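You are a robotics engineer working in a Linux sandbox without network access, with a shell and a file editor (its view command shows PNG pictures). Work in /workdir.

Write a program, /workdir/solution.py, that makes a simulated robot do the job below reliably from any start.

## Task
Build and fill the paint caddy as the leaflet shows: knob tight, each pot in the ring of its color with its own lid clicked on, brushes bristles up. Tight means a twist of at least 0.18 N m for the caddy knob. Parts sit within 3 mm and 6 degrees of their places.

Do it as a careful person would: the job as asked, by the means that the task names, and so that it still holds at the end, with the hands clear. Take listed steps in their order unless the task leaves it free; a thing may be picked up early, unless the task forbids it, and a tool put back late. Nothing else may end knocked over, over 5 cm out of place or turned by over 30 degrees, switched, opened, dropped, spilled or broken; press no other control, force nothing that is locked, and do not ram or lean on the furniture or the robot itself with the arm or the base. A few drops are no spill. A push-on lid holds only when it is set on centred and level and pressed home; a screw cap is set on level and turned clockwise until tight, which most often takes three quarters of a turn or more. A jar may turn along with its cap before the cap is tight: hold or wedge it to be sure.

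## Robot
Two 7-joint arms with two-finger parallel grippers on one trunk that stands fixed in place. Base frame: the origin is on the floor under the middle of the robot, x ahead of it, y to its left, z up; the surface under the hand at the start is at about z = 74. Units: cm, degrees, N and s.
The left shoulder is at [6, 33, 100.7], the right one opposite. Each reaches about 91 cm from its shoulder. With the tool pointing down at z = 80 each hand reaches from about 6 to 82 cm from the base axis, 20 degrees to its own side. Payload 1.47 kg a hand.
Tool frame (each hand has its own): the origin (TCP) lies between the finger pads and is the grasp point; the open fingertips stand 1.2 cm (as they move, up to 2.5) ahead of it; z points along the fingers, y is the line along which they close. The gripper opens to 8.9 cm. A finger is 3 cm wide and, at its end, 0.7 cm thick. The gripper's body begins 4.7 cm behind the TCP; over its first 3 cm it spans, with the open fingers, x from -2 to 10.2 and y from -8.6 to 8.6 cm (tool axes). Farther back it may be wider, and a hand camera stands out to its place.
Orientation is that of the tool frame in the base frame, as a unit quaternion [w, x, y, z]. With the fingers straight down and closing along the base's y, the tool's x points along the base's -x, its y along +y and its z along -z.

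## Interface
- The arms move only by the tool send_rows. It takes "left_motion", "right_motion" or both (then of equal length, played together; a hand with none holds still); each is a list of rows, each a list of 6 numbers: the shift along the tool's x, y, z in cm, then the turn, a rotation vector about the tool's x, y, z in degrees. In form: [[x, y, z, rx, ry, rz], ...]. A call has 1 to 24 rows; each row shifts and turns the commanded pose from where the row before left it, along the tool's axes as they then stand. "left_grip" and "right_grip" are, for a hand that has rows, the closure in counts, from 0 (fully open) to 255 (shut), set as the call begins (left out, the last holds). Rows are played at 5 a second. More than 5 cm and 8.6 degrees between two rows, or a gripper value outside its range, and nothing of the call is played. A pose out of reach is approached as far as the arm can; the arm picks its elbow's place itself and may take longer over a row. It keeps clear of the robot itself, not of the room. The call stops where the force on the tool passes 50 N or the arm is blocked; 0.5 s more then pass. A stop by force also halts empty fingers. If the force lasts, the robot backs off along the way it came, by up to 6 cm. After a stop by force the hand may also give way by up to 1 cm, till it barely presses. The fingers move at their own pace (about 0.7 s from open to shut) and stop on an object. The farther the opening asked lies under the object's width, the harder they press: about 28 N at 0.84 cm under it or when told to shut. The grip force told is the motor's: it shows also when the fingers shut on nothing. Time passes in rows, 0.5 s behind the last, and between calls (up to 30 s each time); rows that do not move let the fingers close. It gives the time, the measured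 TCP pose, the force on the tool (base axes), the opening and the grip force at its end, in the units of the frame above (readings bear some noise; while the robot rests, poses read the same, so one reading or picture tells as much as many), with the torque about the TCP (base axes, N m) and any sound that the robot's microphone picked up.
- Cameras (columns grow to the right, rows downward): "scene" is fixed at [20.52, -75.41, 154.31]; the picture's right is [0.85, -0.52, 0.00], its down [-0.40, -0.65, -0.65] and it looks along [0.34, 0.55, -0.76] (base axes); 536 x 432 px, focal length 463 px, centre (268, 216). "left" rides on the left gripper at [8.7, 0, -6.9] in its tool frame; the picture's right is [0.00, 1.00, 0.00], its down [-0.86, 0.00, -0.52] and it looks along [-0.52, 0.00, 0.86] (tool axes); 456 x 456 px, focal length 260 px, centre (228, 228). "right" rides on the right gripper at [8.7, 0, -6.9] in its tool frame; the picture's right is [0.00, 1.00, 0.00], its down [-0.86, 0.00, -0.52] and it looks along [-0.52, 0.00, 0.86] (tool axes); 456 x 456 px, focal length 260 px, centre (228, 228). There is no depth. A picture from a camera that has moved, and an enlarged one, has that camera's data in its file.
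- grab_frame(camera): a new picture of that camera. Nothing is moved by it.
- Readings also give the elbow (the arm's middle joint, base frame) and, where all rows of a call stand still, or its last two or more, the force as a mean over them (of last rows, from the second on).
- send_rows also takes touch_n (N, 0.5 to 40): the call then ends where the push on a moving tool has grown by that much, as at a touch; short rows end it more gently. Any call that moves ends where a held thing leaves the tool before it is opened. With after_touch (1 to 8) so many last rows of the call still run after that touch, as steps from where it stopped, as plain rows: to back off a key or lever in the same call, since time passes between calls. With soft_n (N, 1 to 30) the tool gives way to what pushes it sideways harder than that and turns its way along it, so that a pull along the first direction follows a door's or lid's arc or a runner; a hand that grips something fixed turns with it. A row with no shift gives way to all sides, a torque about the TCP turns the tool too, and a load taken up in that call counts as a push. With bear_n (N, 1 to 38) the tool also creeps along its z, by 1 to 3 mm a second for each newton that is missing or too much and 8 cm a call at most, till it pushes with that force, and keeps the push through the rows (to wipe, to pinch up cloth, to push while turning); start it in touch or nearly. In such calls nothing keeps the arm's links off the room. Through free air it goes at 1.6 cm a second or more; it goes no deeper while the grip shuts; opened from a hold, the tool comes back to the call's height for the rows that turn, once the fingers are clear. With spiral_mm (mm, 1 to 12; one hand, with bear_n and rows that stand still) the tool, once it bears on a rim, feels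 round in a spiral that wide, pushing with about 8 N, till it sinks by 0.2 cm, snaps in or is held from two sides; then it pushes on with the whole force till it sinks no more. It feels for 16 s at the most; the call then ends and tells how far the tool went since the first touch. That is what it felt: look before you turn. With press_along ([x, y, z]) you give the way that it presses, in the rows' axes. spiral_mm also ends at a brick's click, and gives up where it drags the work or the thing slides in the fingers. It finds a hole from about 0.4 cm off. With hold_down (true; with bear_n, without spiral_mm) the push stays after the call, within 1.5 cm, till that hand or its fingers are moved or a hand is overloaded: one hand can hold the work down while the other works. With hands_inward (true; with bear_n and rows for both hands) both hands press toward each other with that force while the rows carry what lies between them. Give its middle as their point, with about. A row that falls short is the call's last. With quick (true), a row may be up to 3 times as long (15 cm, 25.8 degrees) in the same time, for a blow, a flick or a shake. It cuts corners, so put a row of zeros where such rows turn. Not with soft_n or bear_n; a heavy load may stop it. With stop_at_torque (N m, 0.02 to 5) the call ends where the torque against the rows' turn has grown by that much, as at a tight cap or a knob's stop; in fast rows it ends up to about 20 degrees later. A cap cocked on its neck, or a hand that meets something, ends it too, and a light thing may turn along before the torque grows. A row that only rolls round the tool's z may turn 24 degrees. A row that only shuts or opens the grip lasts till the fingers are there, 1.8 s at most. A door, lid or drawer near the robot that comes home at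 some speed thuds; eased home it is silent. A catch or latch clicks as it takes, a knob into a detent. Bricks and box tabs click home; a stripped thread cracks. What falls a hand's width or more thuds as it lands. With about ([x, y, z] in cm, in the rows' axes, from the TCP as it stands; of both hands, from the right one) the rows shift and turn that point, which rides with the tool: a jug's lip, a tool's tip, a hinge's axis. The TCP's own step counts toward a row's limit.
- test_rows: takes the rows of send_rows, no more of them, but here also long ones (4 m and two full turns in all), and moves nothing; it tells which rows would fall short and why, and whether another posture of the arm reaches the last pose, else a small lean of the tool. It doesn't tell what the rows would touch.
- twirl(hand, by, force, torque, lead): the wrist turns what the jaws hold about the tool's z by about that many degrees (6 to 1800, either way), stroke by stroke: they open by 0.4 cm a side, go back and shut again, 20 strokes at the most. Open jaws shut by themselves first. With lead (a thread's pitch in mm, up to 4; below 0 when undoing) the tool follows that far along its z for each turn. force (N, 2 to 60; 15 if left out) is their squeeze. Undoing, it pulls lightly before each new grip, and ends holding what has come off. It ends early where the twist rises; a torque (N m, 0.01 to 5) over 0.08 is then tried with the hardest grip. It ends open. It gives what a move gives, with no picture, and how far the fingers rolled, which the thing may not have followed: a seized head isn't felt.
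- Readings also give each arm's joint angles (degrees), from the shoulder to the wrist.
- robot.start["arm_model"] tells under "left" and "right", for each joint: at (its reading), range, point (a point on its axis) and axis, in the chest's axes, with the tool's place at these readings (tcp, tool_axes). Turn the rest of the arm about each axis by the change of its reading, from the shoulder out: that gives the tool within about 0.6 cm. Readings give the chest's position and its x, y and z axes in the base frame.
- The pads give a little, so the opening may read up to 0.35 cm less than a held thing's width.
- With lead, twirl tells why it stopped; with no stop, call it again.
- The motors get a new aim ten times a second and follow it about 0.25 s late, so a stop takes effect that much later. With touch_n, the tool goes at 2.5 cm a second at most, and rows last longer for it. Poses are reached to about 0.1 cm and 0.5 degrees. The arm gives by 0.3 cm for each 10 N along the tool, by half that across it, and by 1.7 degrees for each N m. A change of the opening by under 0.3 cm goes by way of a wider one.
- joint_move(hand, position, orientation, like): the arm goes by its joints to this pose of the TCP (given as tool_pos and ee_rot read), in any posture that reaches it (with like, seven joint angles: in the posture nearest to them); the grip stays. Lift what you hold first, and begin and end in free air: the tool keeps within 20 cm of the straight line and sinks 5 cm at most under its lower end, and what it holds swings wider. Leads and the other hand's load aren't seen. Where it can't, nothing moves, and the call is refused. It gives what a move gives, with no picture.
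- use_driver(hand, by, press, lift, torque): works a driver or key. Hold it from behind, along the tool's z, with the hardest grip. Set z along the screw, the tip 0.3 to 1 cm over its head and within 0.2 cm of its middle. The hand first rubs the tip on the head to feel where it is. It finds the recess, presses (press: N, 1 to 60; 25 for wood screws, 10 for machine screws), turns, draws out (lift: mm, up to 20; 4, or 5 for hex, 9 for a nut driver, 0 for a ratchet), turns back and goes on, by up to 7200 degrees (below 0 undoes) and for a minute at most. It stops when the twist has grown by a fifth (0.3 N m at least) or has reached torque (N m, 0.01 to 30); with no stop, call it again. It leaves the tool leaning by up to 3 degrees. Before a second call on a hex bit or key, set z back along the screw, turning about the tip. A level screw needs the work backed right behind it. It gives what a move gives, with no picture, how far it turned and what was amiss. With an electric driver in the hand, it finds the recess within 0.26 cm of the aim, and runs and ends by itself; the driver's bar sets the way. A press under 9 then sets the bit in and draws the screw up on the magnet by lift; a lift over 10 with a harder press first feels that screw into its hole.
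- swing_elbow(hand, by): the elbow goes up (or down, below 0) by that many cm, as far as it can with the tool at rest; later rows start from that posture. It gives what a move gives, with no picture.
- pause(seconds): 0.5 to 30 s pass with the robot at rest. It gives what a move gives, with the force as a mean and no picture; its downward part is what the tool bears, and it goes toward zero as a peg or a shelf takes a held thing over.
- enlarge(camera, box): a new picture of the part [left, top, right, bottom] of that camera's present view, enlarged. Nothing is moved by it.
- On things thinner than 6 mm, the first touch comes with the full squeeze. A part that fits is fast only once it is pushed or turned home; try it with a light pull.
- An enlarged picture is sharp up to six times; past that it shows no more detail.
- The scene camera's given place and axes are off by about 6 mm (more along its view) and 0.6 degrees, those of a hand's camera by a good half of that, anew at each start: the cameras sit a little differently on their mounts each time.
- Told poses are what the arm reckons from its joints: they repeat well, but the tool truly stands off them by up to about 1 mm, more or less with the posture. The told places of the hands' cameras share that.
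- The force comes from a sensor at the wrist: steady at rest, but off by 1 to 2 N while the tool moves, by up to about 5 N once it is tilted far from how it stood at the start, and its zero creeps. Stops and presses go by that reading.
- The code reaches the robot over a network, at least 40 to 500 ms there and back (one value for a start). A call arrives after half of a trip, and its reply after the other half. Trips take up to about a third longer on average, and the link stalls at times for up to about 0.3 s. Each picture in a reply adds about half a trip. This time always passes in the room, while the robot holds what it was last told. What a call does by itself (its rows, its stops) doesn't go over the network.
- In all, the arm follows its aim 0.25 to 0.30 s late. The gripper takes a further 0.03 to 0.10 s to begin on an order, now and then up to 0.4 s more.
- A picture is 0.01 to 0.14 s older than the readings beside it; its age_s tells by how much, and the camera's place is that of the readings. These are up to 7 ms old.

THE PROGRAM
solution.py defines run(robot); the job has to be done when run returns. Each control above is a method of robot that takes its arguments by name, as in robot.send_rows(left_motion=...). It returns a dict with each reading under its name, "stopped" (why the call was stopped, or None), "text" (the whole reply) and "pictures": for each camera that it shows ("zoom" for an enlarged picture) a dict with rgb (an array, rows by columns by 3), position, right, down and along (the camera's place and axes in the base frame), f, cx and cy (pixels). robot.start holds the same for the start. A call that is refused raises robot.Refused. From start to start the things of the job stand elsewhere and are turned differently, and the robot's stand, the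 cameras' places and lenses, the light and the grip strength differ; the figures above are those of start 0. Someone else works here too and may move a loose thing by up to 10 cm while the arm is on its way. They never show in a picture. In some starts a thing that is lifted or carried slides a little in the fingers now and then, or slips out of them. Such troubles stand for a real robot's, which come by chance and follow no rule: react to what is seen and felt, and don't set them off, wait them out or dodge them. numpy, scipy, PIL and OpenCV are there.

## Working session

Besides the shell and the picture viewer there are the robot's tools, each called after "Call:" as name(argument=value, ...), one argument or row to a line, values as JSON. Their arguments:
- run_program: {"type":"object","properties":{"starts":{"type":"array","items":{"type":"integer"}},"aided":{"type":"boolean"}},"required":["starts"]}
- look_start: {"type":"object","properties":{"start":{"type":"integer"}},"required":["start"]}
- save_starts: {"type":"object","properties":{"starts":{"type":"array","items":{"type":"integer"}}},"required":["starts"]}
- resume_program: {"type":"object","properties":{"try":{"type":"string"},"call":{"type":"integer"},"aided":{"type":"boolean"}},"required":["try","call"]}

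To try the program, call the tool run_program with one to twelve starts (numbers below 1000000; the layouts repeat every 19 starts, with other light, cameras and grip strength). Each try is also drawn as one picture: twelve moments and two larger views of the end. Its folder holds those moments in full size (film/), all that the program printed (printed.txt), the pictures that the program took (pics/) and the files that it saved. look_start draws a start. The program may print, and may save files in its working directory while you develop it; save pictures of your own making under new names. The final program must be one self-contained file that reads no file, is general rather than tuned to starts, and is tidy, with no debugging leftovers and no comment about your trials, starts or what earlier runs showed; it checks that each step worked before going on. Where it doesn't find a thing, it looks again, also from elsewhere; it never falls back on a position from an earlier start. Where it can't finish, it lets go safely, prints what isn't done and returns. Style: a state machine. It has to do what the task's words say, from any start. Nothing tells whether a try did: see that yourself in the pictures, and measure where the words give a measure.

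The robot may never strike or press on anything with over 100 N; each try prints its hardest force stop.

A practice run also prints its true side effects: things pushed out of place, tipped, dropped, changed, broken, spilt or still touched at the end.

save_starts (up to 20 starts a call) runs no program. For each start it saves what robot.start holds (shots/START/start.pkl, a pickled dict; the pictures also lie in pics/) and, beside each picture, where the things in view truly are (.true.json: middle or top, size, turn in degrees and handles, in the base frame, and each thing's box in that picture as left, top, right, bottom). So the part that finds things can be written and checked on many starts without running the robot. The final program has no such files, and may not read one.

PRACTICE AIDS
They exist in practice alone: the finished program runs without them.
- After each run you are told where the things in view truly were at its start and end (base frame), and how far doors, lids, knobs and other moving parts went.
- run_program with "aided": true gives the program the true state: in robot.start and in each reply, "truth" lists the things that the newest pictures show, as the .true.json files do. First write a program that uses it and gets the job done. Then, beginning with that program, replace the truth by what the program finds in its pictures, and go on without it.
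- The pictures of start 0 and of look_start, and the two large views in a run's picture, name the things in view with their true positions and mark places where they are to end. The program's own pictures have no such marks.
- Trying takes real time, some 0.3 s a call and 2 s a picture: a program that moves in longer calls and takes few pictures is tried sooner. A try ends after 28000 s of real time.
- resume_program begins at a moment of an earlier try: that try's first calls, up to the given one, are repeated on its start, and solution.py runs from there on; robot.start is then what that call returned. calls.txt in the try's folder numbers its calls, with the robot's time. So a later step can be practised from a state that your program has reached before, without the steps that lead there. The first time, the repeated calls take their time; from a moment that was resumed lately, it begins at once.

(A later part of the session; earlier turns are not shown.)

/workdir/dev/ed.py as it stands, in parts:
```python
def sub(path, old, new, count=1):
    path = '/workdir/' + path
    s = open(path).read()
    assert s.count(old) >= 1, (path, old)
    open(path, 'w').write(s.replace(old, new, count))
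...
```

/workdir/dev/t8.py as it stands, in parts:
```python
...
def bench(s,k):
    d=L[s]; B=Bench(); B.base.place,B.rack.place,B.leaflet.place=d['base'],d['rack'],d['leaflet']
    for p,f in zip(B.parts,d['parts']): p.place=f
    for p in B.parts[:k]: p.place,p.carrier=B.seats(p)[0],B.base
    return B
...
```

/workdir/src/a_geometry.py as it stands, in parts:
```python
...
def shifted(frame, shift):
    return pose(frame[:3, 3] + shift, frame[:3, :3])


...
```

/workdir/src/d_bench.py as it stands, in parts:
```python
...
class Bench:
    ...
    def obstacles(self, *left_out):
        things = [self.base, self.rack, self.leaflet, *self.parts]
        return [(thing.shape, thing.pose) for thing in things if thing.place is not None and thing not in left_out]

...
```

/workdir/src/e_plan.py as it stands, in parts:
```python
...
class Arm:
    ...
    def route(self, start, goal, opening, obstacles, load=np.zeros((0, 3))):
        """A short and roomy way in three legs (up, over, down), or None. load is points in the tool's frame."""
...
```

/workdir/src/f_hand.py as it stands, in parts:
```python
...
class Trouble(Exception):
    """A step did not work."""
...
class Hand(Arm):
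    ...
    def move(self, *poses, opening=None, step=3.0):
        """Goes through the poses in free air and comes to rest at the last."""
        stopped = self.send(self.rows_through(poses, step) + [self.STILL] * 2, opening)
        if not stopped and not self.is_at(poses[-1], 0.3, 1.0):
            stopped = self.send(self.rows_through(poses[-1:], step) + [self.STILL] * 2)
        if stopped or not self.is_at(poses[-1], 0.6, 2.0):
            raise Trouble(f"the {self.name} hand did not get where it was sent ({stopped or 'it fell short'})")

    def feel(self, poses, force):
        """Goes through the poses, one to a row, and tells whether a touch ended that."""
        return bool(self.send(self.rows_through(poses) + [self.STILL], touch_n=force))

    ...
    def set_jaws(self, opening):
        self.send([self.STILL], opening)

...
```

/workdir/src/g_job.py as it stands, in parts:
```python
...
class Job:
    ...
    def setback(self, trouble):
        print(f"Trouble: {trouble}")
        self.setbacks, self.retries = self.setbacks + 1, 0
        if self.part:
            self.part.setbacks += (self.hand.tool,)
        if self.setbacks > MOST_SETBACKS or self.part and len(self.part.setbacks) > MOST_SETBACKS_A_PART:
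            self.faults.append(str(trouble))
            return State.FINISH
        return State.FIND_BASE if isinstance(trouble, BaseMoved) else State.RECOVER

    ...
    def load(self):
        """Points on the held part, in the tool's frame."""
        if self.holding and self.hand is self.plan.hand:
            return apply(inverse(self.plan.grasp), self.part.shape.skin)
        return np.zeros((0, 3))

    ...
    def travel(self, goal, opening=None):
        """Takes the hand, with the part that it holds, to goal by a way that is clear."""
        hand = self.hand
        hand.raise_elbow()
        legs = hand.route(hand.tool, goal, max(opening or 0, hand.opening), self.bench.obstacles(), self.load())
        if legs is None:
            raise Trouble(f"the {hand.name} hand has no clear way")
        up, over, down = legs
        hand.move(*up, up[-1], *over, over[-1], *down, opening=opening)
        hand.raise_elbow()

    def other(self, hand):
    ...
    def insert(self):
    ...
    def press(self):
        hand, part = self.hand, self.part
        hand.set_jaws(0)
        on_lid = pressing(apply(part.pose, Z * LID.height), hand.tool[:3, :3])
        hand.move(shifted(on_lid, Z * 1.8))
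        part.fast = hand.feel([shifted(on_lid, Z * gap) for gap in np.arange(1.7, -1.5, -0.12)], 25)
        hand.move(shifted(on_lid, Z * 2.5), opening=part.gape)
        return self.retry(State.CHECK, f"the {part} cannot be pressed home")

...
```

```bash
cd /workdir; cat src/f_hand.py src/e_plan.py
```

```text
# ------------------------------------------------------------------------------ moving a hand

class Trouble(Exception):
    """A step did not work."""


class BaseMoved(Trouble):
    """The base is not where it was last seen."""


class Hand(Arm):
    """One arm of the robot with its gripper and camera."""
    STILL = [0.0] * 6

    def __init__(self, robot, name):
        super().__init__(1 if name == "left" else -1)
        self.robot, self.name, self.reply = robot, name, robot.start
        self.lens = robot.start["pictures"][name]
        self.mount_error, self.calibrated, self.heard = np.zeros(6), False, ""
        self.skew = np.eye(4)           # from the told poses of the tool to those that go with the pictures
        self.home = pose((44, 46 * self.side, 108), attitude(18 * self.side))

    def reading(self, name):
        return self.reply[f"{self.name}_{name}"]

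    @property
    def told(self):
        w, x, y, z = self.reading("ee_rot")
        return pose(self.reading("tool_pos"), Rotation.from_quat((x, y, z, w)).as_matrix())

    @property
    def tool(self):
        return self.skew @ self.told

    @property
    def opening(self):
        return self.reading("opening")

    @property
    def elbow_swing(self):
        """How far the elbow has wandered from the top of its arc."""
        return abs(self.reading("joint angles")[2])

    @property
    def wrist_flipped(self):
        return abs(self.reading("joint angles")[4]) > 115 or self.reading("joint angles")[5] < 0

    def is_at(self, goal, within, turned):
        return close(self.tool, goal, within, turned)

    def send(self, rows, opening=None, **options):
        """Plays the rows and returns why they were stopped, if they were."""
        if opening is not None:
            options[f"{self.name}_grip"] = int(np.clip(round(255 * (1 - opening / FULL_OPENING)), 0, 255))
        for first in range(0, len(rows), 24):
            self.reply = self.robot.send_rows(**{f"{self.name}_motion": rows[first:first + 24]}, **options)
            self.heard += "".join(line for line in self.reply["text"].splitlines() if line.startswith("heard"))
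            if self.reply["stopped"]:
                return self.reply["stopped"]
        return None

    def rows_through(self, poses, step=3.0):
        rows, last = [], self.tool
        for goal in poses:
            shift, turn = goal[:3, 3] - last[:3, 3], turn_of(inverse(last) @ goal)
            count = int(max(np.linalg.norm(shift) / step, np.linalg.norm(turn) / 8)) + 1
            rows += [[*(shift @ last[:3, :3] @ rot(turn * k / count) / count).tolist(), *(turn / count).tolist()]
                     for k in range(count)]
            last = goal
        return rows

    def move(self, *poses, opening=None, step=3.0):
        """Goes through the poses in free air and comes to rest at the last."""
        stopped = self.send(self.rows_through(poses, step) + [self.STILL] * 2, opening)
        if not stopped and not self.is_at(poses[-1], 0.3, 1.0):
            stopped = self.send(self.rows_through(poses[-1:], step) + [self.STILL] * 2)
        if stopped or not self.is_at(poses[-1], 0.6, 2.0):
            raise Trouble(f"the {self.name} hand did not get where it was sent ({stopped or 'it fell short'})")

    def feel(self, poses, force):
        """Goes through the poses, one to a row, and tells whether a touch ended that."""
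        return bool(self.send(self.rows_through(poses) + [self.STILL], touch_n=force))

    def reach(self, *poses):
        """Goes warily through the poses, and tells whether it got to the last."""
        return not self.feel(poses, 5) or self.is_at(poses[-1], 0.3, 2)

    def rise(self, by):
        if by > 0:
            self.move(self.drawn_in(shifted(self.tool, Z * by)))

    def swing_in(self, goal):
        """Swings from hanging beside a level pose to a little short of it."""
        self.move(goal @ pose(-Z * 7))

    def swing_out(self):
        """Draws back from a level pose, if it is in one, and lets the fingers point down."""
        if self.tool[2, 2] > -0.3:
            back = self.tool @ pose(-Z * 7)
            self.move(back, back, hanging(self.tool))

    def set_jaws(self, opening):
        self.send([self.STILL], opening)

    def twirl(self, by, **options):
        """Turns the held thing on a fine thread and returns why that was stopped, if it was."""
        self.reply = self.robot.twirl(hand=self.name, by=by, lead=float(np.sign(by)), **options)
        return self.reply["stopped"]

    def untwist(self):
        """Rolls the hand back from the end of the wrist's range."""
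        twist = self.reading("joint angles")[6]
        if abs(twist) > 120:
            self.move(self.tool @ pose(axes=rot(Z * self.side * twist / 2)))

    def raise_elbow(self):
        if self.elbow_swing > 22:
            self.reply = self.robot.swing_elbow(hand=self.name, by=25)

    def unwind(self, goal):
        """Goes to a pose high over the table by the joints, into the posture with the elbow up."""
        x, y, z, w = Rotation.from_matrix(goal[:3, :3]).as_quat().tolist()
        self.reply = self.robot.joint_move(hand=self.name, position=goal[:3, 3].tolist(), orientation=[w, x, y, z],
                                           like=[22.0 * self.side, 0, 0, 110, 0, 70, 0])
        if not self.is_at(goal, 1.0, 3.0):
            self.move(goal)

    def look(self, points=None, box=None):
        """A new picture: the whole view, a box of it, or the part of it round some points."""
        if points is not None:
            local = apply(inverse(self.tool @ CAMERA), points)
            size, centre = self.lens["rgb"].shape[0], (self.lens["cx"], self.lens["cy"])
            pixels = np.clip(self.lens["f"] * local[:, :2] / np.maximum(local[:, 2:], 1) + centre, 0, size)
            side = int(np.clip(np.ptp(pixels, axis=0).max() + 24, size / 5, size))
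            corner = np.clip((pixels.min(0) + pixels.max(0) - side) / 2, 0, size - side).astype(int).tolist()
            box = [*corner, corner[0] + side, corner[1] + side]
        if box is None:
            picture = self.robot.grab_frame(camera=self.name)["pictures"][self.name]
        else:
            picture = self.robot.enlarge(camera=self.name, box=box)["pictures"]["zoom"]
        view = View(picture, self.opening, self.mount_error)
        self.skew = view.tool @ inverse(self.told)
        return view

    def scan(self):
        """The whole view, and its far corners enlarged."""
        size = self.lens["rgb"].shape[0]
        side = int(0.61 * size)
        return [self.look(), self.look(box=[0, 0, side, side]), self.look(box=[size - side, 0, size, side])]


# ------------------------------------------------------------------------------------ planning

CRUISE = 7.5                            # the least height over the table on the way
MEETING = 30.0                          # the height over the table at which the hands meet
RAKE = 7.0                              # how far a part is drawn out of a tight spot
EASY = 6.0                              # a plan of this cost is good enough


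class Arm:
    """The reach and the bulk of one arm; side is 1 for the left and -1 for the right."""
    FLANGE, WRIST_OFFSET, WRIST_RADIUS = 24.7, 7.6, 4.7
    UPPER_ARM, FOREARM, ELBOW_CRANK, STRETCH = 29.77, 35.1, 12.7, 64.8

    def __init__(self, side):
        self.side, self.shoulder = side, np.array([6.0, 33.0 * side, 100.7])

    def wrist(self, tool):
        """Where the wrist is, and by how much the camera is rolled from pointing away from the shoulder."""
        roll = bearing((tool[:3, 3] - self.shoulder) @ tool[:3, :3])
        return apply(tool, -self.WRIST_OFFSET * heading(roll) - self.FLANGE * Z), roll

    def bend(self, tool, wrist):
        """By how much the hand is bent from the forearm, and how far round from the downward way."""
        out = wrist - self.shoulder
        span, level = np.linalg.norm(out), heading(bearing(out))
        cosine = (self.FOREARM ** 2 + span ** 2 - self.UPPER_ARM ** 2) / (2 * self.FOREARM * span)
        dip = np.arccos(min(cosine, 1)) + np.radians(self.ELBOW_CRANK) - np.arcsin(out[2] / span)
        ahead, down = np.cos(dip) * level - np.sin(dip) * Z, -np.sin(dip) * level - np.cos(dip) * Z
        along, under, aside = tool[:3, 2] @ np.column_stack([ahead, down, heading(bearing(out) + 90)])
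        return bearing((along, np.hypot(under, aside))), abs(bearing((under, aside)))

    def strain(self, tool):
        """0 for an easy pose, growing towards the arm's limits and infinite beyond them."""
        wrist, roll = self.wrist(tool)
        span, across = np.linalg.norm(wrist - self.shoulder), -self.side * tool[1, 3]
        if not 24 < span < self.STRETCH - 0.4 or abs(roll) > 152 or across > 28:
            return np.inf
        bend, twist = self.bend(tool, wrist)
        if bend < 4 or twist > 115:
            return np.inf
        return (1.5 / (self.STRETCH - span) + max(35 - span, 0) / 4 + (roll / 150) ** 4 + max(across, 0) / 25
                + max(18 - bend, 0) / 7)

    def drawn_in(self, tool):
        """The pose, shifted on its level towards the shoulder as far as is needed to reach it."""
        out = self.wrist(tool)[0] - self.shoulder
        excess = np.hypot(*out[:2]) - np.sqrt(max((self.STRETCH - 0.5) ** 2 - out[2] ** 2, 0))
        return shifted(tool, -excess * heading(bearing(out))) if excess > 0 else tool

    def body(self, tool, opening):
        """Points on the hand and on the underside of the wrist and the forearm."""
        wrist, roll = self.wrist(tool)
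        under = wrist - self.WRIST_RADIUS * Z
        corners = [apply(tool, -4.4 * heading(roll) - 16.5 * Z), wrist + self.WRIST_RADIUS * tool[:3, 2],
                   under, under + 0.4 * (self.shoulder - wrist) + 5.5 * Z]
        profile = np.vstack([np.linspace(a, b, count) for a, b, count in zip(corners, corners[1:], (5, 3, 18))])
        across = np.outer(np.linspace(-10, 10, 15), heading(bearing(self.shoulder - wrist) + 90))
        return np.vstack([apply(tool, gripper_skin(round(opening, 1))), *(profile[:, None] + across)])

    def sweep(self, start, goal, vias, height):
        """Poses on one level from over start to over goal. The camera never swings past the shoulder."""
        ends = []
        for tool in (start, goal):
            yaw = bearing(tool[:3, 1]) + 90
            lean = bearing((-tool[2, 2], tool[:3, 2] @ heading(yaw)))
            ends.append(np.array([wrap(yaw - bearing(tool[:3, 3] - self.shoulder)), lean]))
        corners = np.array([start[:2, 3], *vias, goal[:2, 3]])
        marks = np.cumsum(np.r_[0, np.linalg.norm(np.diff(corners, axis=0), axis=1) + 1e-6])
        poses = []
        for share in spread(0, 1, 1 / max(marks[-1] / 2.5, *abs(ends[1] - ends[0]) / 6, 1)):
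            position = np.array([*(np.interp(share * marks[-1], marks, column) for column in corners.T), height])
            roll, lean = ends[0] + share * (ends[1] - ends[0])
            poses.append(self.drawn_in(pose(position, attitude(bearing(position - self.shoulder) + roll, lean))))
        return poses

    def route(self, start, goal, opening, obstacles, load=np.zeros((0, 3))):
        """A short and roomy way in three legs (up, over, down), or None. load is points in the tool's frame."""
        def room_along(poses):
            points = [np.vstack([self.body(tool, opening), apply(tool, load)]) for tool in poses]
            return clearance(np.vstack(points), obstacles, 3.5)

        def column(end, height):
            rises = np.linspace(0, height - end[2, 3], 2 + int(abs(height - end[2, 3]) / 2.5))
            return [self.drawn_in(shifted(end, Z * rise)) for rise in rises[1:-1]]

        hang = max(-(np.vstack([gripper_skin(round(opening, 1)), load]) @ tool[2, :3]).min() for tool in (start, goal))
        lowest = TABLE + CRUISE + hang
        heights = [*(lowest + np.arange(0, 28, 2.5)), *(z for z in (start[2, 3], goal[2, 3]) if z > lowest)]
        rings = [[end[:2, 3] + 11 * heading(angle)[:2] for angle in range(0, 360, 45)] for end in (start, goal)]
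        detours = [[]] + [[via] for via in rings[0] + rings[1]] + [list(pair) for pair in itertools.product(*rings)]
        ways = []
        for vias, height in itertools.product(detours, heights):
            length = np.linalg.norm(np.diff([start[:2, 3], *vias, goal[:2, 3]], axis=0), axis=1).sum()
            climb = abs(height - start[2, 3]) + abs(height - goal[2, 3]) + 0.3 * height
            ways.append((length + 6 * len(vias) + climb, vias, height))
        best, least = None, np.inf
        for length, vias, height in sorted(ways, key=lambda way: way[0]):
            if length >= least:
                break
            over, up, down = self.sweep(start, goal, vias, height), column(start, height), column(goal, height)
            slanted = [tool for leg, end in ((up, start), (down, goal)) for tool in leg if apart(tool, end) > 0.2]
            easy = [self.strain(tool) < np.inf for tool in over]
            reached = all(easy[1:]) or self.strain(start) == np.inf and easy[-1] and easy == sorted(easy)
            if reached and (not slanted or room_along(slanted) > 0.15):
                room = room_along(over)
                if room > 0.7 and length + 8 * (3.5 / room - 1) < least:
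                    best, least = (up + over[:1], over[1:], down[::-1] + [goal]), length + 8 * (3.5 / room - 1)
        return best


def grasps_from_above(kind):
    """Pairs of a cost and the tool's pose in the frame of a part, the plainest grasp first."""
    leans = (0, 10, -10, 15, 17.5, 20, -20, 22.5, 25, 30, -30, 35, 40, -40, 45, 50)
    grasps, slide_cost = [], 1 if kind in (POTS, BRUSHES) else 4
    for lean, slide in [*itertools.product(leans, [0]), *itertools.product(leans[:3], (0.6, -0.6))]:
        slope, depth, side = np.tan(np.radians(abs(lean))), (kind.high - kind.low) / 2, 1 if lean >= 0 else -1
        overlap = -depth * slope, min(depth / max(slope, 1e-9), 3.0 * np.hypot(1, slope) - depth * slope)
        lowest_corner, axes = np.array([slide - side * np.mean(overlap), 0, kind.low]), attitude(0, lean)
        tool = pose(lowest_corner - axes @ (-side * 1.5, 0, fingertip(kind.width)), axes)
        grasps.append((abs(lean) / 20 + slide_cost * abs(slide), tool))
    return sorted(grasps, key=lambda grasp: grasp[0])


def grasps_from_aside(kind):
    """Grasps for a part that lies on its side. By the slanting ones it can be stood up."""
    grasps, length = [], kind.shape.height
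    deep = min(kind.width / 2 - 0.18, max(1.0, 4 - length))
    leans = (45, 50, 55, -35, -40, -45, -50, -55, 60, 75, -75, 89, -89)
    shares = (0.55, 0.72, 0.4, 0.25, 0.85, 0.1) if kind is BRUSHES else (0.55, 0.72, 0.4)
    options = [*itertools.product([deep], leans, shares)]
    options += itertools.product([0.4], leans[-5:], (0.55, 0.9) if kind is not BRUSHES else ())
    for depth, lean, share in options:
        side, sine, slope = np.sign(lean), np.sin(np.radians(abs(lean))), np.tan(np.radians(abs(lean)))
        covered = min(depth * slope, 3 / sine - depth / slope) - depth / slope
        along, axes = max(share * length + covered / 2, 3 * sine + 0.25), attitude(0, lean)
        cost = 1 + abs(abs(lean) - 50) / 30 + 3 * abs(share - 0.55) + 4 * (depth < deep)
        grasps.append((cost, pose((side * depth, 0, along) - axes @ (side * 1.5, 0, fingertip(kind.width)), axes)))
    return grasps


def grasps_for(kind, frame):
    """The grasps that may suit a part as it stands or lies, the plainest first."""
    tilt, grasps = tilt_of(frame), []
    if tilt < 60 or kind is HOLDERS and tilt <= 120:
        grasps += grasps_from_above(kind)
    if tilt > 120 and kind.under:
        grasps += [(cost, kind.shape.flip @ grasp) for cost, grasp in grasps_from_above(kind.upturned)]
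    elif tilt > 30 and kind is not HOLDERS:
        grasps += grasps_from_aside(kind)
    return sorted(grasps, key=lambda grasp: grasp[0])


def plain_grasp(kind):
    return grasps_from_above(kind)[0][1]


def pressing(point, axes):
    """The tool's pose with these axes whose shut fingers have their tips on point."""
    tips = gripper_skin(0.0) @ axes.T
    return pose(point - tips[tips[:, 2] < tips[:, 2].min() + 0.1].mean(0), axes)


def hanging(tool):
    """The pose with the fingers down from which a hand swings into a level pose."""
    return pose(tool[:3, 3] - 22 * tool[:3, 2], rot(90 * heading(bearing(tool[:3, 2]) + 90)) @ tool[:3, :3])


def release_height(kind, grasp):
    """How high over the base a part's underside is when it is let go: the palm must stay over the stud."""
    if kind.gates[0] != STUD_TOP:
        return kind.seat
    stud = apply(inverse(grasp), Z * (STUD_TOP - kind.seat))
    return kind.seat + max(0.0, (4.1 + stud[2]) / grasp[2, 2])


@dataclass(eq=False)
class Plan:
    """One move of a part, held with grasp: from start to its place on a carrier, or on the table.

    Without a place it goes to the other hand, which turns it the right way up.
    """
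    cost: float
    part: Part
    hand: Arm
    grasp: np.ndarray
    start: np.ndarray = None
    place: np.ndarray = None
    carrier: Thing = None

    @property
    def target(self):
        return Thing(None, self.place, self.carrier).pose

    @property
    def final(self):
        return self.carrier is not None and self.carrier.shape is BASE

    @property
    def seat(self):
        """The height over the table at which the part's underside ends."""
        return 0.0 if self.carrier is None else self.place[2, 3]

    @property
    def gates(self):
        """The heights at which it meets something on its way there."""
        return self.part.kind.gates if self.final else (0.0 if self.carrier is None else RACK_TOP,)


class Planner:
    """Chooses the hand and the stances for moving one part. Costs at or over a bound count as infinite."""

    def __init__(self, bench, hands, part):
        self.bench, self.hands, self.part, self.kind = bench, hands, part, part.kind
        self.obstacles = bench.obstacles(part)

    def stance(self, hand, grasp, frame, opening, rise, bound=np.inf):
        """The cost of holding the part in frame, with reach to lift it straight by rise, and its best turn."""
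        nearby = [(shape, f) for shape, f in self.obstacles if apart(f, frame) < shape.radius + 12]
        face = apply(frame, circle(self.kind.high, self.kind.width / 2))
        options = []
        for turn in self.part.shape.symmetries:
            tool = frame @ turn @ grasp
            if abs(tool[2, 1]) < 0.3 and tool[2, 2] < -0.45:
                shunned = sum(3 * np.exp(-angle_between(bad, tool) / 25)
                              for bad in self.part.setbacks if apart(bad, tool) < 6)
                strain = hand.strain(tool) + 0.5 * hand.strain(shifted(tool, Z * rise))
                options.append((strain + shunned + 10 * abs(tool[2, 1]), tool, turn))
        best = np.inf, None
        for strain, tool, turn in sorted(options, key=lambda option: option[0]):
            if strain >= min(bound, best[0]):
                break
            body = hand.body(tool, opening)
            room = clearance(body, self.obstacles, 2.0)
            if room > 0.15 and body[:, 2].min() > TABLE + 0.08:
                eye, hidden = (tool @ CAMERA)[:3, 3] + 3 * Z, np.zeros(len(face), bool)
                for shape, f in nearby:
                    hidden |= shape.hides(apply(inverse(f), face), apply(inverse(f), eye), 0)
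                cost = strain + (2.0 / room - 1) + 4 * hidden.mean()
                if cost < min(bound, best[0]):
                    best = cost, turn
        return best

    def at(self, hand, grasp, frame, bound=np.inf):
        """The cost of taking the part from frame or setting it there, and frame turned to suit the hand."""
        cost, turn = self.stance(hand, grasp, frame, self.part.gape, 6.0 if self.kind is BRUSHES else 3.0, bound)
        return cost, None if turn is None else frame @ turn

    def on_base(self, hand, grasp, bound=np.inf):
        """The cost of putting the part on the base, and its place there. It may take a later seat at a cost."""
        height, best = release_height(self.kind, grasp), (np.inf, None)
        opening, rise = self.kind.width + NARROW_GAP, self.kind.gates[0] + 4.0 - height
        for rank, seat in enumerate(self.bench.seats(self.part)):
            frame = shifted(self.bench.base.pose @ seat, Z * (height - self.kind.seat))
            cost, turn = self.stance(hand, grasp, frame, opening, rise, min(bound, best[0]) - 8 * rank)
            if turn is not None:
                best = cost + 8 * rank, seat @ turn
        return best

    def direct(self, frame):
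        """The best plan that takes the part from frame straight to its seat, or None."""
        best, bound = None, np.inf
        grasps = [(0.0, plain_grasp(KNOBS))] if self.kind is KNOBS else grasps_for(self.kind, frame)
        for (cost, grasp), hand in itertools.product(grasps, self.hands):
            pick_cost, start = self.at(hand, grasp, frame, bound - cost)
            if start is not None:
                seat_cost, seat = self.on_base(hand, grasp, bound - cost - pick_cost)
                if seat is not None:
                    bound = cost + pick_cost + seat_cost
                    best = Plan(bound, self.part, hand, grasp, start, seat, self.bench.base)
        return best

    def havens(self, tilt):
        """Roomy places on the table where the part can wait: upright, on its side or on its head."""
        shape, lying = self.part.shape, tilt == 90
        spots = [standing(x, y) for x in np.arange(37, 59, 3.0) for y in np.arange(-45, 46, 3.0)]
        spots.sort(key=lambda spot: 0.07 * apart(spot, standing(46, 0))
                   - clearance(spot[None, :3, 3], self.obstacles, 9 + 4 * lying))
        places = []
        for spot in spots:
            if len(places) < 4 and all(apart(spot, other) > 8 for other in places):
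                places.append(spot)
        resting = pose(axes=rot(Y * tilt)) @ pose(-shape.middle)
        resting = shifted(resting, -Z * apply(resting, shape.skin)[:, 2].min()) if tilt else np.eye(4)
        yaws = (45, 135, 225, 315) if lying else (0,)
        places = [spot @ standing(0, 0, yaw, 0) @ resting for spot in places for yaw in yaws]
        return [place for place in places if clearance(apply(place, shape.skin), self.obstacles, 2) > 1]

    def to_haven(self, hand, grasp, place, carrier=None, bound=np.inf):
        frame = Thing(None, place, carrier).pose
        cost, turned = self.at(hand, grasp, frame, bound)
        if turned is None:
            return None
        return Plan(cost, self.part, hand, grasp, None, place @ inverse(frame) @ turned, carrier)

    def picks(self, frame):
        """The ways of taking the part from frame, as plans without a place, the easiest first."""
        plans = []
        for (cost, grasp), hand in itertools.product(grasps_for(self.kind, frame), self.hands):
            pick_cost, start = self.at(hand, grasp, frame)
            if start is not None:
                plans.append(Plan(cost + pick_cost, self.part, hand, grasp, start))
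        return sorted(plans, key=lambda plan: plan.cost)

    def relay(self, frame, tilt, least_way=0.0):
        """The best plan that sets the part down where another hand or grasp can take it on, or None."""
        best, bound, picks = None, np.inf, self.picks(frame)
        for place in self.havens(tilt) if picks else ():
            if best and apart(best.place, place) > 8 + self.part.shape.height * bool(tilt):
                break
            onward = apart(place, frame) >= least_way and (
                self.direct(place) or tilt and self.kind is not BRUSHES and self.relay(place, 0))
            for pick in picks if onward else ():
                cost = pick.cost + onward.cost + 2
                plan = cost < bound and self.to_haven(pick.hand, pick.grasp, place, bound=bound - cost)
                if plan:
                    bound = cost + plan.cost
                    best = replace(plan, cost=bound, start=pick.start)
        return best

    def meeting(self, giver, grasp):
        """The cost and both tools' poses for handing the part over: level, face to face and with crossed jaws."""
        taker, options = next(hand for hand in self.hands if hand is not giver), []
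        for x, yaw in itertools.product((44, 49, 54, 59), (90, -90)):
            taking = pose((x, 0, TABLE + MEETING), attitude(90 * giver.side, 90))
            giving = taking @ inverse(plain_grasp(self.kind)) @ standing(0, 0, yaw, 0) @ grasp
            cost = sum(hand.strain(tool) + hand.strain(hanging(tool))
                       for hand, tool in ((giver, giving), (taker, taking)))
            if clearance(giver.body(giving, FULL_OPENING), self.obstacles, 3) > 2:
                options.append((cost, giving, taking))
        return min(options, key=lambda option: option[0], default=(np.inf, None, None))

    def turn_over(self, frame):
        """The best plan that takes the part from its head to the other hand, or None."""
        plans = [replace(pick, cost=pick.cost + 0.3 * self.meeting(pick.hand, pick.grasp)[0])
                 for pick in self.picks(frame)]
        return min((plan for plan in plans if plan.cost < np.inf), key=lambda plan: plan.cost, default=None)

    def raking(self):
        """A plan that draws the part into the open under the shut fingertips, or None."""
        frame, shape = self.part.pose, self.part.shape
        skin, shares = apply(frame, shape.skin), (0, 0.15, 0.3, 0.5, 0.75, 1)
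        ways = [(np.array([clearance(skin + share * way, self.obstacles, 5) for share in shares]), way)
                for way in (RAKE * heading(angle) for angle in range(0, 360, 20))]
        ways = [(5 - rooms.mean(), way) for rooms, way in ways
                if rooms.min() > min(rooms[0], 0.3) - 0.3 and rooms[-1] > 1.5]
        spots = apply(frame, np.outer((0.5, 0.3, 0.7, 0.1, 0.85)[:5 if self.kind is BRUSHES else 1], Z * shape.height))
        best, bound = None, np.inf
        for (cost, way), spot, hand in itertools.product(sorted(ways, key=lambda way: way[0])[:4], spots, self.hands):
            top = skin[np.hypot(*(skin - spot)[:, :2].T) < 1.6, 2].max(initial=spot[2])
            for yaw, lean in itertools.product(range(0, 360, 30), (0, 20, -20)):
                tool = pressing(np.array([*spot[:2], top]), attitude(yaw, lean))
                stroke = [shifted(tool, share * way - 0.3 * Z) for share in (0, 0.3, 0.6, 1)]
                total = 2 * cost + abs(lean) / 20 + hand.strain(shifted(tool, Z * 3)) + hand.strain(stroke[-1])
                if total < bound and all(clearance(hand.body(each, 0.0), self.obstacles, 1) > 0.2 for each in stroke):
                    best, bound = Plan(total, self.part, hand, inverse(frame) @ tool, frame, shifted(frame, way)), total
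        return best

    def set_aside(self, hand, grasp):
        """A plan that frees the hand of the part that it holds with grasp, or None."""
        tilts = (90,) if self.kind is BRUSHES else (0, 180, 90)
        places = ((place, None) for tilt in tilts for place in self.havens(tilt))
        holes = ((hole, carrier) for carrier, hole in self.bench.berths(self.part) if carrier is self.bench.rack)
        plans = (self.to_haven(hand, grasp, *haven) for haven in itertools.chain(places, holes))
        return next(filter(None, plans), None)

    def best(self):
        """The best plan for the part, or None. One that is hemmed in as it lies is taken to open ground first."""
        frame, slender = self.part.pose, self.kind is BRUSHES
        if self.part.on_head:
            return self.turn_over(frame)
        plans = [self.direct(frame)]
        if plans[0] is None or plans[0].cost > EASY and not slender:
            plans.append(self.relay(frame, 90 * slender))
        if not any(plans) and self.part.fallen and not slender:
            plans.append(self.relay(frame, 90))
        return min(filter(None, plans), key=lambda plan: plan.cost, default=None)


def next_plan(bench, hands, parts):
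    """A plan for one of these parts. Fallen ones come first, then those whose seats are hardest to reach."""
    def urgency(part):
        seat = bench.base.pose @ bench.seats(part)[0]
        return part.fallen, min(apart(seat, pose(hand.shoulder)) for hand in hands) - 0.01 * apart(seat, part.pose)

    plans = []
    for part in sorted(parts, key=urgency, reverse=True):
        plans.append(Planner(bench, hands, part).best())
        if plans[-1] and (plans[-1].cost <= EASY or part.fallen):
            return plans[-1]
    return min(filter(None, plans), key=lambda plan: plan.cost + 1.5 * plans.index(plan), default=None)


def clearing_plan(bench, hands, part):
    """A plan that takes a near neighbour out of the way of a part, or None."""
    points = apply(part.pose, part.shape.skin)
    gaps = {other: gaps_to(points, other.shape, other.pose).min()
            for other in bench.loose() if other is not part and other.place is not None}
    neighbours = sorted((other for other, gap in gaps.items() if gap < 9), key=gaps.get)
    return next(filter(None, (Planner(bench, hands, other).relay(other.pose, 0, 8.0) for other in neighbours)), None)
```

```bash
cd /workdir; cat src/d_bench.py; cat dev/z_press.py dev/z_debug.py
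```

```text
# ------------------------------------------------------------------------- what is on the table

WIDE_GAP, NARROW_GAP = 1.6, 1.0         # how much wider than a part the jaws are opened


@dataclass(eq=False)
class Thing:
    """Its place is given on its carrier, if it has one, and is None while it is not known."""
    shape: Shape
    place: np.ndarray = None
    carrier: "Thing" = None

    @property
    def pose(self):
        return self.place if self.carrier is None else self.carrier.pose @ self.place

    @property
    def top(self):
        return apply(self.pose, self.shape.skin)[:, 2].max()

    def put(self, frame):
        self.place = frame if self.carrier is None else inverse(self.carrier.pose) @ frame

    def bounds(self, margin=0.0):
        """Points round the thing, to aim a camera at."""
        radius = self.shape.radius + margin
        return apply(self.pose, np.vstack([circle(0, radius), circle(self.shape.height if radius < 8 else 2, radius)]))


@dataclass(eq=False)
class Part(Thing):
    kind: Kind = None
    colour: str = None
    fast: bool = False          # screwed tight or clicked on
    fallen: bool = False        # it may be anywhere and any way up
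    on_head: bool = False
    last_seen: np.ndarray = None
    setbacks: tuple = ()        # the poses of the tool at which something went wrong with it
    attempts: int = 0           # how often it was looked for or reached for

    def __str__(self):
        return f"{self.colour} {self.kind.name}"

    @property
    def width(self):
        """How wide it is where it is gripped."""
        return (self.kind.upturned if self.on_head else self.kind).width

    @property
    def gape(self):
        """How wide the jaws are opened to take it."""
        return self.width + (NARROW_GAP if self.fallen else WIDE_GAP)

    def lose(self, near, fallen=True):
        self.place, self.carrier, self.last_seen, self.fallen = None, None, on_table(near)[:3, 3], fallen


class Bench:
    """What is known of the things on the table."""

    def __init__(self):
        self.base, self.rack, self.leaflet = Thing(BASE), Thing(RACK), Thing(LEAFLET)
        colours = {SPACERS: ["grey"], HOLDERS: ["black"], GRIPS: ["brown"], KNOBS: ["gold"], POTS: HUES, LIDS: HUES}
        self.parts = [Part(kind.shape, kind=kind, colour=colour) for kind in colours for colour in colours[kind]]
        self.holes = [pose((x, 0, RACK_FLOOR)) for x in RACK_HOLES]
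        self.parts += [Part(BRUSH, hole, self.rack, BRUSHES, "teal") for hole in self.holes]

    def obstacles(self, *left_out):
        things = [self.base, self.rack, self.leaflet, *self.parts]
        return [(thing.shape, thing.pose) for thing in things if thing.place is not None and thing not in left_out]

    def loose(self):
        """The parts that stand upright on the table."""
        return [part for part in self.parts if part.carrier is None and not part.fallen and part.kind is not BRUSHES]

    def seated(self):
        return [part for part in self.parts if part.carrier is self.base]

    def missing(self):
        """The parts that are not yet on the base, in the leaflet's order."""
        return [part for part in self.parts if part.carrier is not self.base]

    def vacant(self, part, carrier, places):
        """Those of the places on a carrier that no other part of this one's kind takes up."""
        taken = [other.place for other in self.parts
                 if other.carrier is carrier and other.kind is part.kind and other is not part]
        return [place for place in places if all(apart(place, other) > 1 for other in taken)]

    def seats(self, part):
        """The places on the base that are open to a part. A brush's sockets come farthest first."""
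        spots = SOCKETS if part.kind is BRUSHES else [RINGS.get(part.colour, (0, 0))]
        seats = self.vacant(part, self.base, [pose((*spot, part.kind.seat)) for spot in spots])
        return sorted(seats, key=lambda seat: -apart(self.base.pose @ seat, standing(0, self.rack.pose[1, 3])))

    def berths(self, part):
        """Pairs of a carrier and an open place on it that is made for the part."""
        holes = self.vacant(part, self.rack, self.holes if part.kind is BRUSHES else [])
        return [(self.base, seat) for seat in self.seats(part)] + [(self.rack, hole) for hole in holes]

    def settle(self, part, frame):
        """Takes note of where a lost part was found: in a berth, upright on the table or otherwise."""
        if part.shape.reversible and tilt_of(frame) > 90:
            frame = frame @ part.shape.flip
        part.on_head = tilt_of(frame) > 120 and part.kind.under is not None
        for carrier, place in self.berths(part) if part.fast or part.kind not in (KNOBS, LIDS) else ():
            if part.kind.is_home(inverse(carrier.pose @ place) @ frame):
                part.carrier, part.place, part.fallen = carrier, place, False
                return
        if not part.shape.period:
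            frame = pose(frame[:3, 3], rot(Z * bearing(frame[:3, 2])) @ rot(Y * tilt_of(frame)))
        air = apply(frame, part.shape.skin)[:, 2].min() - TABLE
        part.fast, part.fallen = False, tilt_of(frame) > 8 or air > 0.5
        if part.fallen:
            part.place = shifted(frame, -Z * air) if air < 0.3 else frame
        else:
            part.place = standing(*frame[:2, 3], yaw_of(frame) if part.shape.period else 0)

    def follow_rack(self, views):
        """Takes note if the pictures show that the rack was moved."""
        match, before = best_of(find_rack, views), yaw_of(self.rack.pose)
        if match and apart(match.pose, self.rack.pose) > 1.5:
            self.rack.place = standing(*match.pose[:2, 3], before + wrap(yaw_of(match.pose) - before, 180))

    def trace(self, part, views, around, reach, hunches=()):
        """The pose of a lost part within reach of a point, from pictures from several sides, or None."""
        if len(views) < 2:
            return None
        berths = [carrier.pose @ place for carrier, place in self.berths(part)]
        hunches = [*hunches, *(shifted(berth, Z * rise) for berth in berths for rise in np.arange(0, 10, 0.4))]
        if part.kind in LOOSE_KINDS:
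            hunches += [found.pose for view in views for found in sightings(view, [part.kind], self.obstacles())]
        return Finder(views, part.kind, part.colour, self.obstacles(), around, reach).best(berths, hunches)

    def note(self, views):
        """Brings the places of the loose parts up to date with these pictures."""
        loose = self.loose()
        kinds, fixtures = [k for k in LOOSE_KINDS if any(part.kind is k for part in loose)], self.obstacles(*loose)
        unseen = {(part.kind, part.colour): part for part in loose}
        for sighting in pooled([sighting for view in views for sighting in sightings(view, kinds, fixtures)]):
            part = unseen.get((sighting.kind, sighting.colour))
            if part is None or part.place is not None and apart(part.place, sighting.pose) > 13:
                continue
            if all(apart(other.place, sighting.pose) > min(other.shape.radius + part.shape.radius, 4.5)
                   for other in loose if other is not part and other.place is not None):
                part.place = sighting.pose
                del unseen[sighting.kind, sighting.colour]

# ---- development tail: one lid is left unclicked
_feel = Hand.feel
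def _feel2(self, poses, force):
    j = _D['job']
    if force == 11 and j.part.colour == 'green' and not _D.get('weak') and int(abs(j.robot.start['right_tool_pos'][0]) * 100) % 2:
        _D['weak'] = True; _log('  INJECT short insert'); z = j.tool_at(LIDS.seat + 0.22)
        return _feel(self, [p for p in poses if p[2, 3] > z[2, 3]] + [z], force)
    return _feel(self, poses, force)
Hand.feel = _feel2


# ---- development tail
import pickle as _pk, time as _time, traceback as _tb
np.set_printoptions(precision=2, suppress=True, linewidth=220)
_D = {'t': 0.0, 'f': None, 'pic': 0, 'truth': {}, 'job': None}
def _log(*a):
    if _D['f'] is None: _D['f'] = open('log.txt', 'w')
    print(f"{_D['t']:6.1f}", *a, file=_D['f'], flush=True)
def _things(r):
    t = r.get('truth') or []
    return t['things'] if isinstance(t, dict) else t
class _Robot:
    def __init__(s, r): s.r = r; s.start = r.start; s.Refused = r.Refused; s.n = 0
    def __getattr__(s, name):
        f = getattr(s.r, name)
        def call(**kw):
            s.n += 1
            if _D['t'] > globals().get('CAP', 3200): raise RuntimeError('time cap')
            try: r = f(**kw)
            except s.r.Refused as e:
                _log(f'   #{s.n}', name, 'REFUSED', e); raise
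            _D['t'] = r.get('time_s', _D['t'])
            if name in ('grab_frame', 'enlarge'):
                _D['pic'] = s.n; _D['truth'][s.n] = _things(r); return r
            h = kw.get('hand') or ('left' if 'left_motion' in kw else 'right')
            if h + '_tool_pos' in r:
                extra = [l[:70] for l in r['text'].split('\n') if l.startswith(('heard', 'fingers', 'strokes'))]
                opts = {k: v for k, v in kw.items() if not k.endswith('motion') and k not in ('hand', 'position', 'orientation', 'like')}
                _log(f'   #{s.n}', name[:5], h[0], len(kw.get(h + '_motion', [])), opts or '', 'p', r[h + '_tool_pos'], 'F', r[h + '_wrist_force'], 'M', r[h + '_moment'][2], 'o', r[h + '_opening'], 'ez', r[h + '_elbow'][2], 'J', [round(j) for j in r[h + '_joint angles']], (r['stopped'] or '')[:110], extra or '')
            return r
        return call
def _truth_of(part):
    for x in _D['truth'].get(_D['pic'], []):
        if part and part.kind.name.split()[-1] in x['name'] and (part.kind not in (POTS, LIDS) or part.colour in x['name']) and 'rack' not in x['name']:
            _log('  truth', {k: v for k, v in x.items() if k not in ('box', 'handles')})
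def _wrap_state(name):
    f = getattr(Job, name)
    def g(self):
        _log(name.upper(), self.part or ''); c = _time.process_time()
        out = f(self)
        if name == 'choose' and out in (State.APPROACH, State.RAKE):
            p = self.plan
            _log('  plan', p.part, p.hand.name, 'cost', round(p.cost, 1), 'lean', round(bearing((-p.grasp[2, 2], p.grasp[0, 2]))), 'at', p.start[:3, 3], 'tilt', round(tilt_of(p.start)), 'yaw', round(yaw_of(p.start)), '->', p.place is not None and (round(yaw_of(p.target)), round(tilt_of(p.target))), 'base' if p.final else 'table', 'cpu', round(_time.process_time() - c, 1))
        if name == 'calibrate':
            _log('  mounts', [h.mount_error for h in self.hands], 'parts', [(str(p), None if p.place is None else p.pose[:2, 3].round(1).tolist()) for p in self.bench.parts])
        if name == 'search':
            p = self.part
            _log('  found', p, None if p.place is None else ('middle', apply(p.pose, Z * p.shape.height / 2), 'axis', p.pose[:3, 2], 'fallen', p.fallen, 'carrier', p.carrier is not None), 'cpu', round(_time.process_time() - c, 1)); _truth_of(p)
        _D.setdefault('states', []).append((self.robot.n, out.name, _snapshot(self)))
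        return out
    setattr(Job, name, g)
_F = ('fast', 'fallen', 'last_seen', 'setbacks', 'on_head', 'attempts')
def _snapshot(j):
    b = j.bench; T = [b.base, b.rack, b.leaflet] + b.parts; ix = lambda t: None if t is None else T.index(t)
    p = j.plan
    return dict(things=[(t.place, ix(t.carrier)) for t in T], extra=[{k: getattr(t, k) for k in _F} for t in b.parts], mounts=[h.mount_error for h in j.hands], skews=[h.skew for h in j.hands], hand=j.hands.index(j.hand), part=ix(j.part), holding=j.holding,
                plan=None if p is None else dict(vars(p), part=ix(p.part), hand=j.hands.index(p.hand), carrier=ix(p.carrier)))
def _restore(j, s):
    b = j.bench; T = [b.base, b.rack, b.leaflet] + b.parts; th = lambda i: None if i is None else T[i]
    for t, (pl, c) in zip(T, s['things']): t.place, t.carrier = pl, th(c)
    for t, e in zip(b.parts, s['extra']): vars(t).update(e)
    for h, m, k in zip(j.hands, s['mounts'], s['skews']): h.mount_error, h.skew, h.calibrated = m, k, True
    j.hand = j.hands[s['hand']]; j.part, j.holding = th(s['part']), s['holding']
    if s['plan']: j.plan = Plan(**dict(s['plan'], part=th(s['plan']['part']), hand=j.hands[s['plan']['hand']], carrier=th(s['plan']['carrier'])))
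for _s in State:
    if _s is not State.FINISH: _wrap_state(_s.name.lower())
_names = {id(v): k for k, v in list(globals().items()) if isinstance(v, Shape)}
_locate = locate
def locate(view, shape, frame, spans, play, pivot=None, others=(), keep=3):
    m = _locate(view, shape, frame, spans, play, pivot, others, keep)
    if hasattr(view, 'n') and not _D.get('quiet') and shape is not RACK and _D['job'].bench.leaflet.place is not None:
        d = turn_of(m.pose @ inverse(frame))
        _log(f'      fit {_names.get(id(shape))} pic#{view.n} s{m.support:.2f} v{m.seen:.2f} at', m.pose[:3, 3], 'shift', m.pose[:3, 3] - frame[:3, 3], 'turn', d, 'tilt', round(tilt_of(m.pose), 1))
        _D.setdefault('fits', []).append(dict(n=view.n, shape=_names.get(id(shape)), frame=frame, pose=m.pose, spans=spans, play=play, pivot=pivot, others=[(_names.get(id(s)), f) for s, f in others]))
    return m
_seat = Job.seat_match
def _seat2(self, view, part):
    _D['quiet'] = True; m = _seat(self, view, part); _D['quiet'] = False; views = [view]
    _log(f'      fit {_names.get(id(part.shape))} pic#{views[0].n} s{m.support:.2f} v{m.seen:.2f} at', (part.pose @ m.pose)[:3, 3], 'shift', m.pose[:3, 3], 'turn', turn_of(m.pose), 'tilt', round(tilt_of(m.pose), 1))
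    for v in views: _D.setdefault('fits', []).append(dict(n=v.n, shape=_names.get(id(part.shape)), frame=part.pose, pose=part.pose @ m.pose, others=[(_names.get(id(s)), f) for s, f in self.bench.obstacles(part)]))
    return m
Job.seat_match = _seat2
_lsq = least_squares
def least_squares(*a):
    r = _lsq(*a); _log('      mount cost', round(r.cost, 1), len(r.fun)); return r
_fb = Finder.best
_fi = Finder.__init__
def _fi2(self, views, kind, colour, *a):
    _fi(self, views, kind, colour, *a); self.colour = colour
def _fb2(self, berths, hunches):
    c = _time.process_time(); r = _fb(self, berths, hunches); views = self.views
    _D.setdefault('fallen', []).append(dict(ns=[v.n for v in views], shape=_names[id(self.shape)], colour=self.colour, around=self.around, reach=self.reach, berths=berths, others=[(_names.get(id(s)), f) for s, f in self.others], hunches=hunches, result=r))
    _log('      fallen', [v.n for v in views], None if r is None else (apply(r, self.shape.middle), round(tilt_of(r)), round(self.merit(support(views, self.shape, r, self.others)), 2)), 'cpu', round(_time.process_time() - c, 1))
    return r
Finder.best, Finder.__init__ = _fb2, _fi2
_look = Hand.look
def _look2(self, points=None, box=None):
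    v = _look(self, points, box); v.n = _D['pic']
    _D.setdefault('views', {})[v.n] = dict(hand=self.name, told=v.told, f=v.f, centre=v.centre, opening=v.opening, mount=self.mount_error)
    return v
Hand.look = _look2
_hold = Job.measure_hold
def _hold2(self, first=False):
    g = self.plan.grasp; _D['quiet'] = True; r = _hold(self, first); _D['quiet'] = False; a, b = inverse(g), inverse(self.plan.grasp)
    _log(f'      hold: pic#{_D["pic"]}', _D['opts'], 'origin in tool', b[:3, 3], 'change', b[:3, 3] - a[:3, 3], 'turn', turn_of(b @ inverse(a)), r)
    tool = _D['views'][_D['pic']]['told'] @ inverse(CAMERA)
    _D.setdefault('fits', []).append(dict(n=_D['pic'], shape=_names[id(self.part.shape)], frame=tool @ a, pose=tool @ b, hold=first, others=[(_names.get(id(s)), f) for s, f in self.bench.obstacles()]))
    return r
_likeliest = likeliest
def likeliest(options):
    _D['opts'] = 's ' + '/'.join(f'{m.support:.2f}' for _, m in options); return _likeliest(options)
Job.measure_hold = _hold2
_setback = Job.setback
def _setback2(self, trouble):
    _log('TROUBLE', trouble, '|', self.hand.reply['text'][-400:].replace('\n', ' | '))
    self.robot.grab_frame(camera='scene'); _log('  scene pic', self.robot.n); _truth_of(self.part)
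    return _setback(self, trouble)
Job.setback = _setback2
def run(robot):
    j = _D['job'] = Job(_Robot(robot))
    try:
        if 'MAIN' in globals(): MAIN(j)
        else: j.run()
    except Exception:
        _log(_tb.format_exc()); print(_tb.format_exc()[-900:])
    finally:
        _pk.dump({k: _D.get(k) for k in ('states', 'fits', 'views', 'truth', 'fallen')}, open('log.pkl', 'wb'))
```

```bash
cd /workdir; cat dev/ed.py; cat dev/ev.sh dev/brief.sh; python3 - <<'E'
import sys; sys.path.insert(0,'dev')
from ed import *
sub('src/g_job.py','''        hand.move(shifted(on_lid, Z * 1.8))
        part.fast = hand.feel([shifted(on_lid, Z * gap) for gap in np.arange(1.7, -1.5, -0.12)], 25)
''','''        hand.move(shifted(on_lid, Z * 1.2))
        hand.heard = ""
        pressed = hand.feel([shifted(on_lid, Z * gap) for gap in np.arange(1.1, -1.3, -0.11)], 16)
        part.fast = pressed or "snap" in hand.heard
''')
sub('src/f_hand.py','''class Hand(Arm):''','''class NoWay(Trouble):
    """There is no clear way to goal."""

    def __init__(self, hand, goal):
        super().__init__(f"the {hand.name} hand has no clear way")
        self.goal = goal


class Hand(Arm):''')
sub('src/g_job.py','''            self.part.setbacks += (self.hand.tool,)
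''','''            self.part.setbacks += (trouble.goal if isinstance(trouble, NoWay) else self.hand.tool,)
''')
sub('src/g_job.py','''        legs = hand.route(hand.tool, goal, max(opening or 0, hand.opening), self.bench.obstacles(), self.load())
        if legs is None:
            raise Trouble(f"the {hand.name} hand has no clear way")
''','''        legs = hand.route(hand.tool, goal, max(opening or 0, hand.opening), self.bench.obstacles(), self.load())
        if legs is None and opening is not None:
            hand.set_jaws(opening)
            legs = hand.route(hand.tool, goal, opening, self.bench.obstacles())
        if legs is None:
            raise NoWay(hand, goal)
''')
E
python3 -c "import numpy as np; print(len(np.arange(1.1,-1.3,-0.11)))"; ls runs | tail -12; grep -n "TROUBLE\|INJECT" runs/022_start109/log.txt | cut -c1-200
```

```text
def sub(path, old, new, count=1):
    path = '/workdir/' + path
    s = open(path).read()
    assert s.count(old) >= 1, (path, old)
    open(path, 'w').write(s.replace(old, new, count))
def between(path, start, end, new):
    """Replaces from the first 'start' up to (not including) the next 'end' (None: end of file)."""
    path = '/workdir/' + path
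    s = open(path).read()
    a = s.index(start); b = len(s) if end is None else s.index(end, a + len(start))
    open(path, 'w').write(s[:a] + new + s[b:])
#!/bin/sh
grep -n "TROUBLE\|INJECT\|  found\|GIVE UP\|  plan .*\(tilt [1-9]\|table\)\|fallen \[.*None\|OFFER\| RAKE\| PRESS\|UNSCREW\|FIND_BASE\|Error" /workdir/runs/$1/log.txt | sed "s/ | .*//; s/'middle', //; s/'axis', //; s/array//g; s/np\.\(True\|False\)_/\1/g; s/ cpu.*//" | cut -c1-${W:-160}
#!/bin/sh
# compact view of a log between two patterns / line numbers
sed 's/ M [-0-9.]* o / o /; s/ez [0-9.]* J \[[^]]*\]//; s/send_ //; s/the force on the tool changed by as much as was asked.*commanded pose now[^[]*/TOUCH /' "$1" | cut -c1-${W:-170}
22
021_start0
021_start56
021_start63
021_start68
022_start100
022_start102
022_start103
022_start104
022_start105
022_start107
022_start108
022_start109
122: 167.6 TROUBLE the grey spacer keeps sliding in the fingers | orce: [0.0, -0.4, 0.4] | right_mean force: [-0.01, -0.36, 0.21] | right_moment: [0.06, 0.01, 0.0] | right_opening: 8.88 | right_grippe
```

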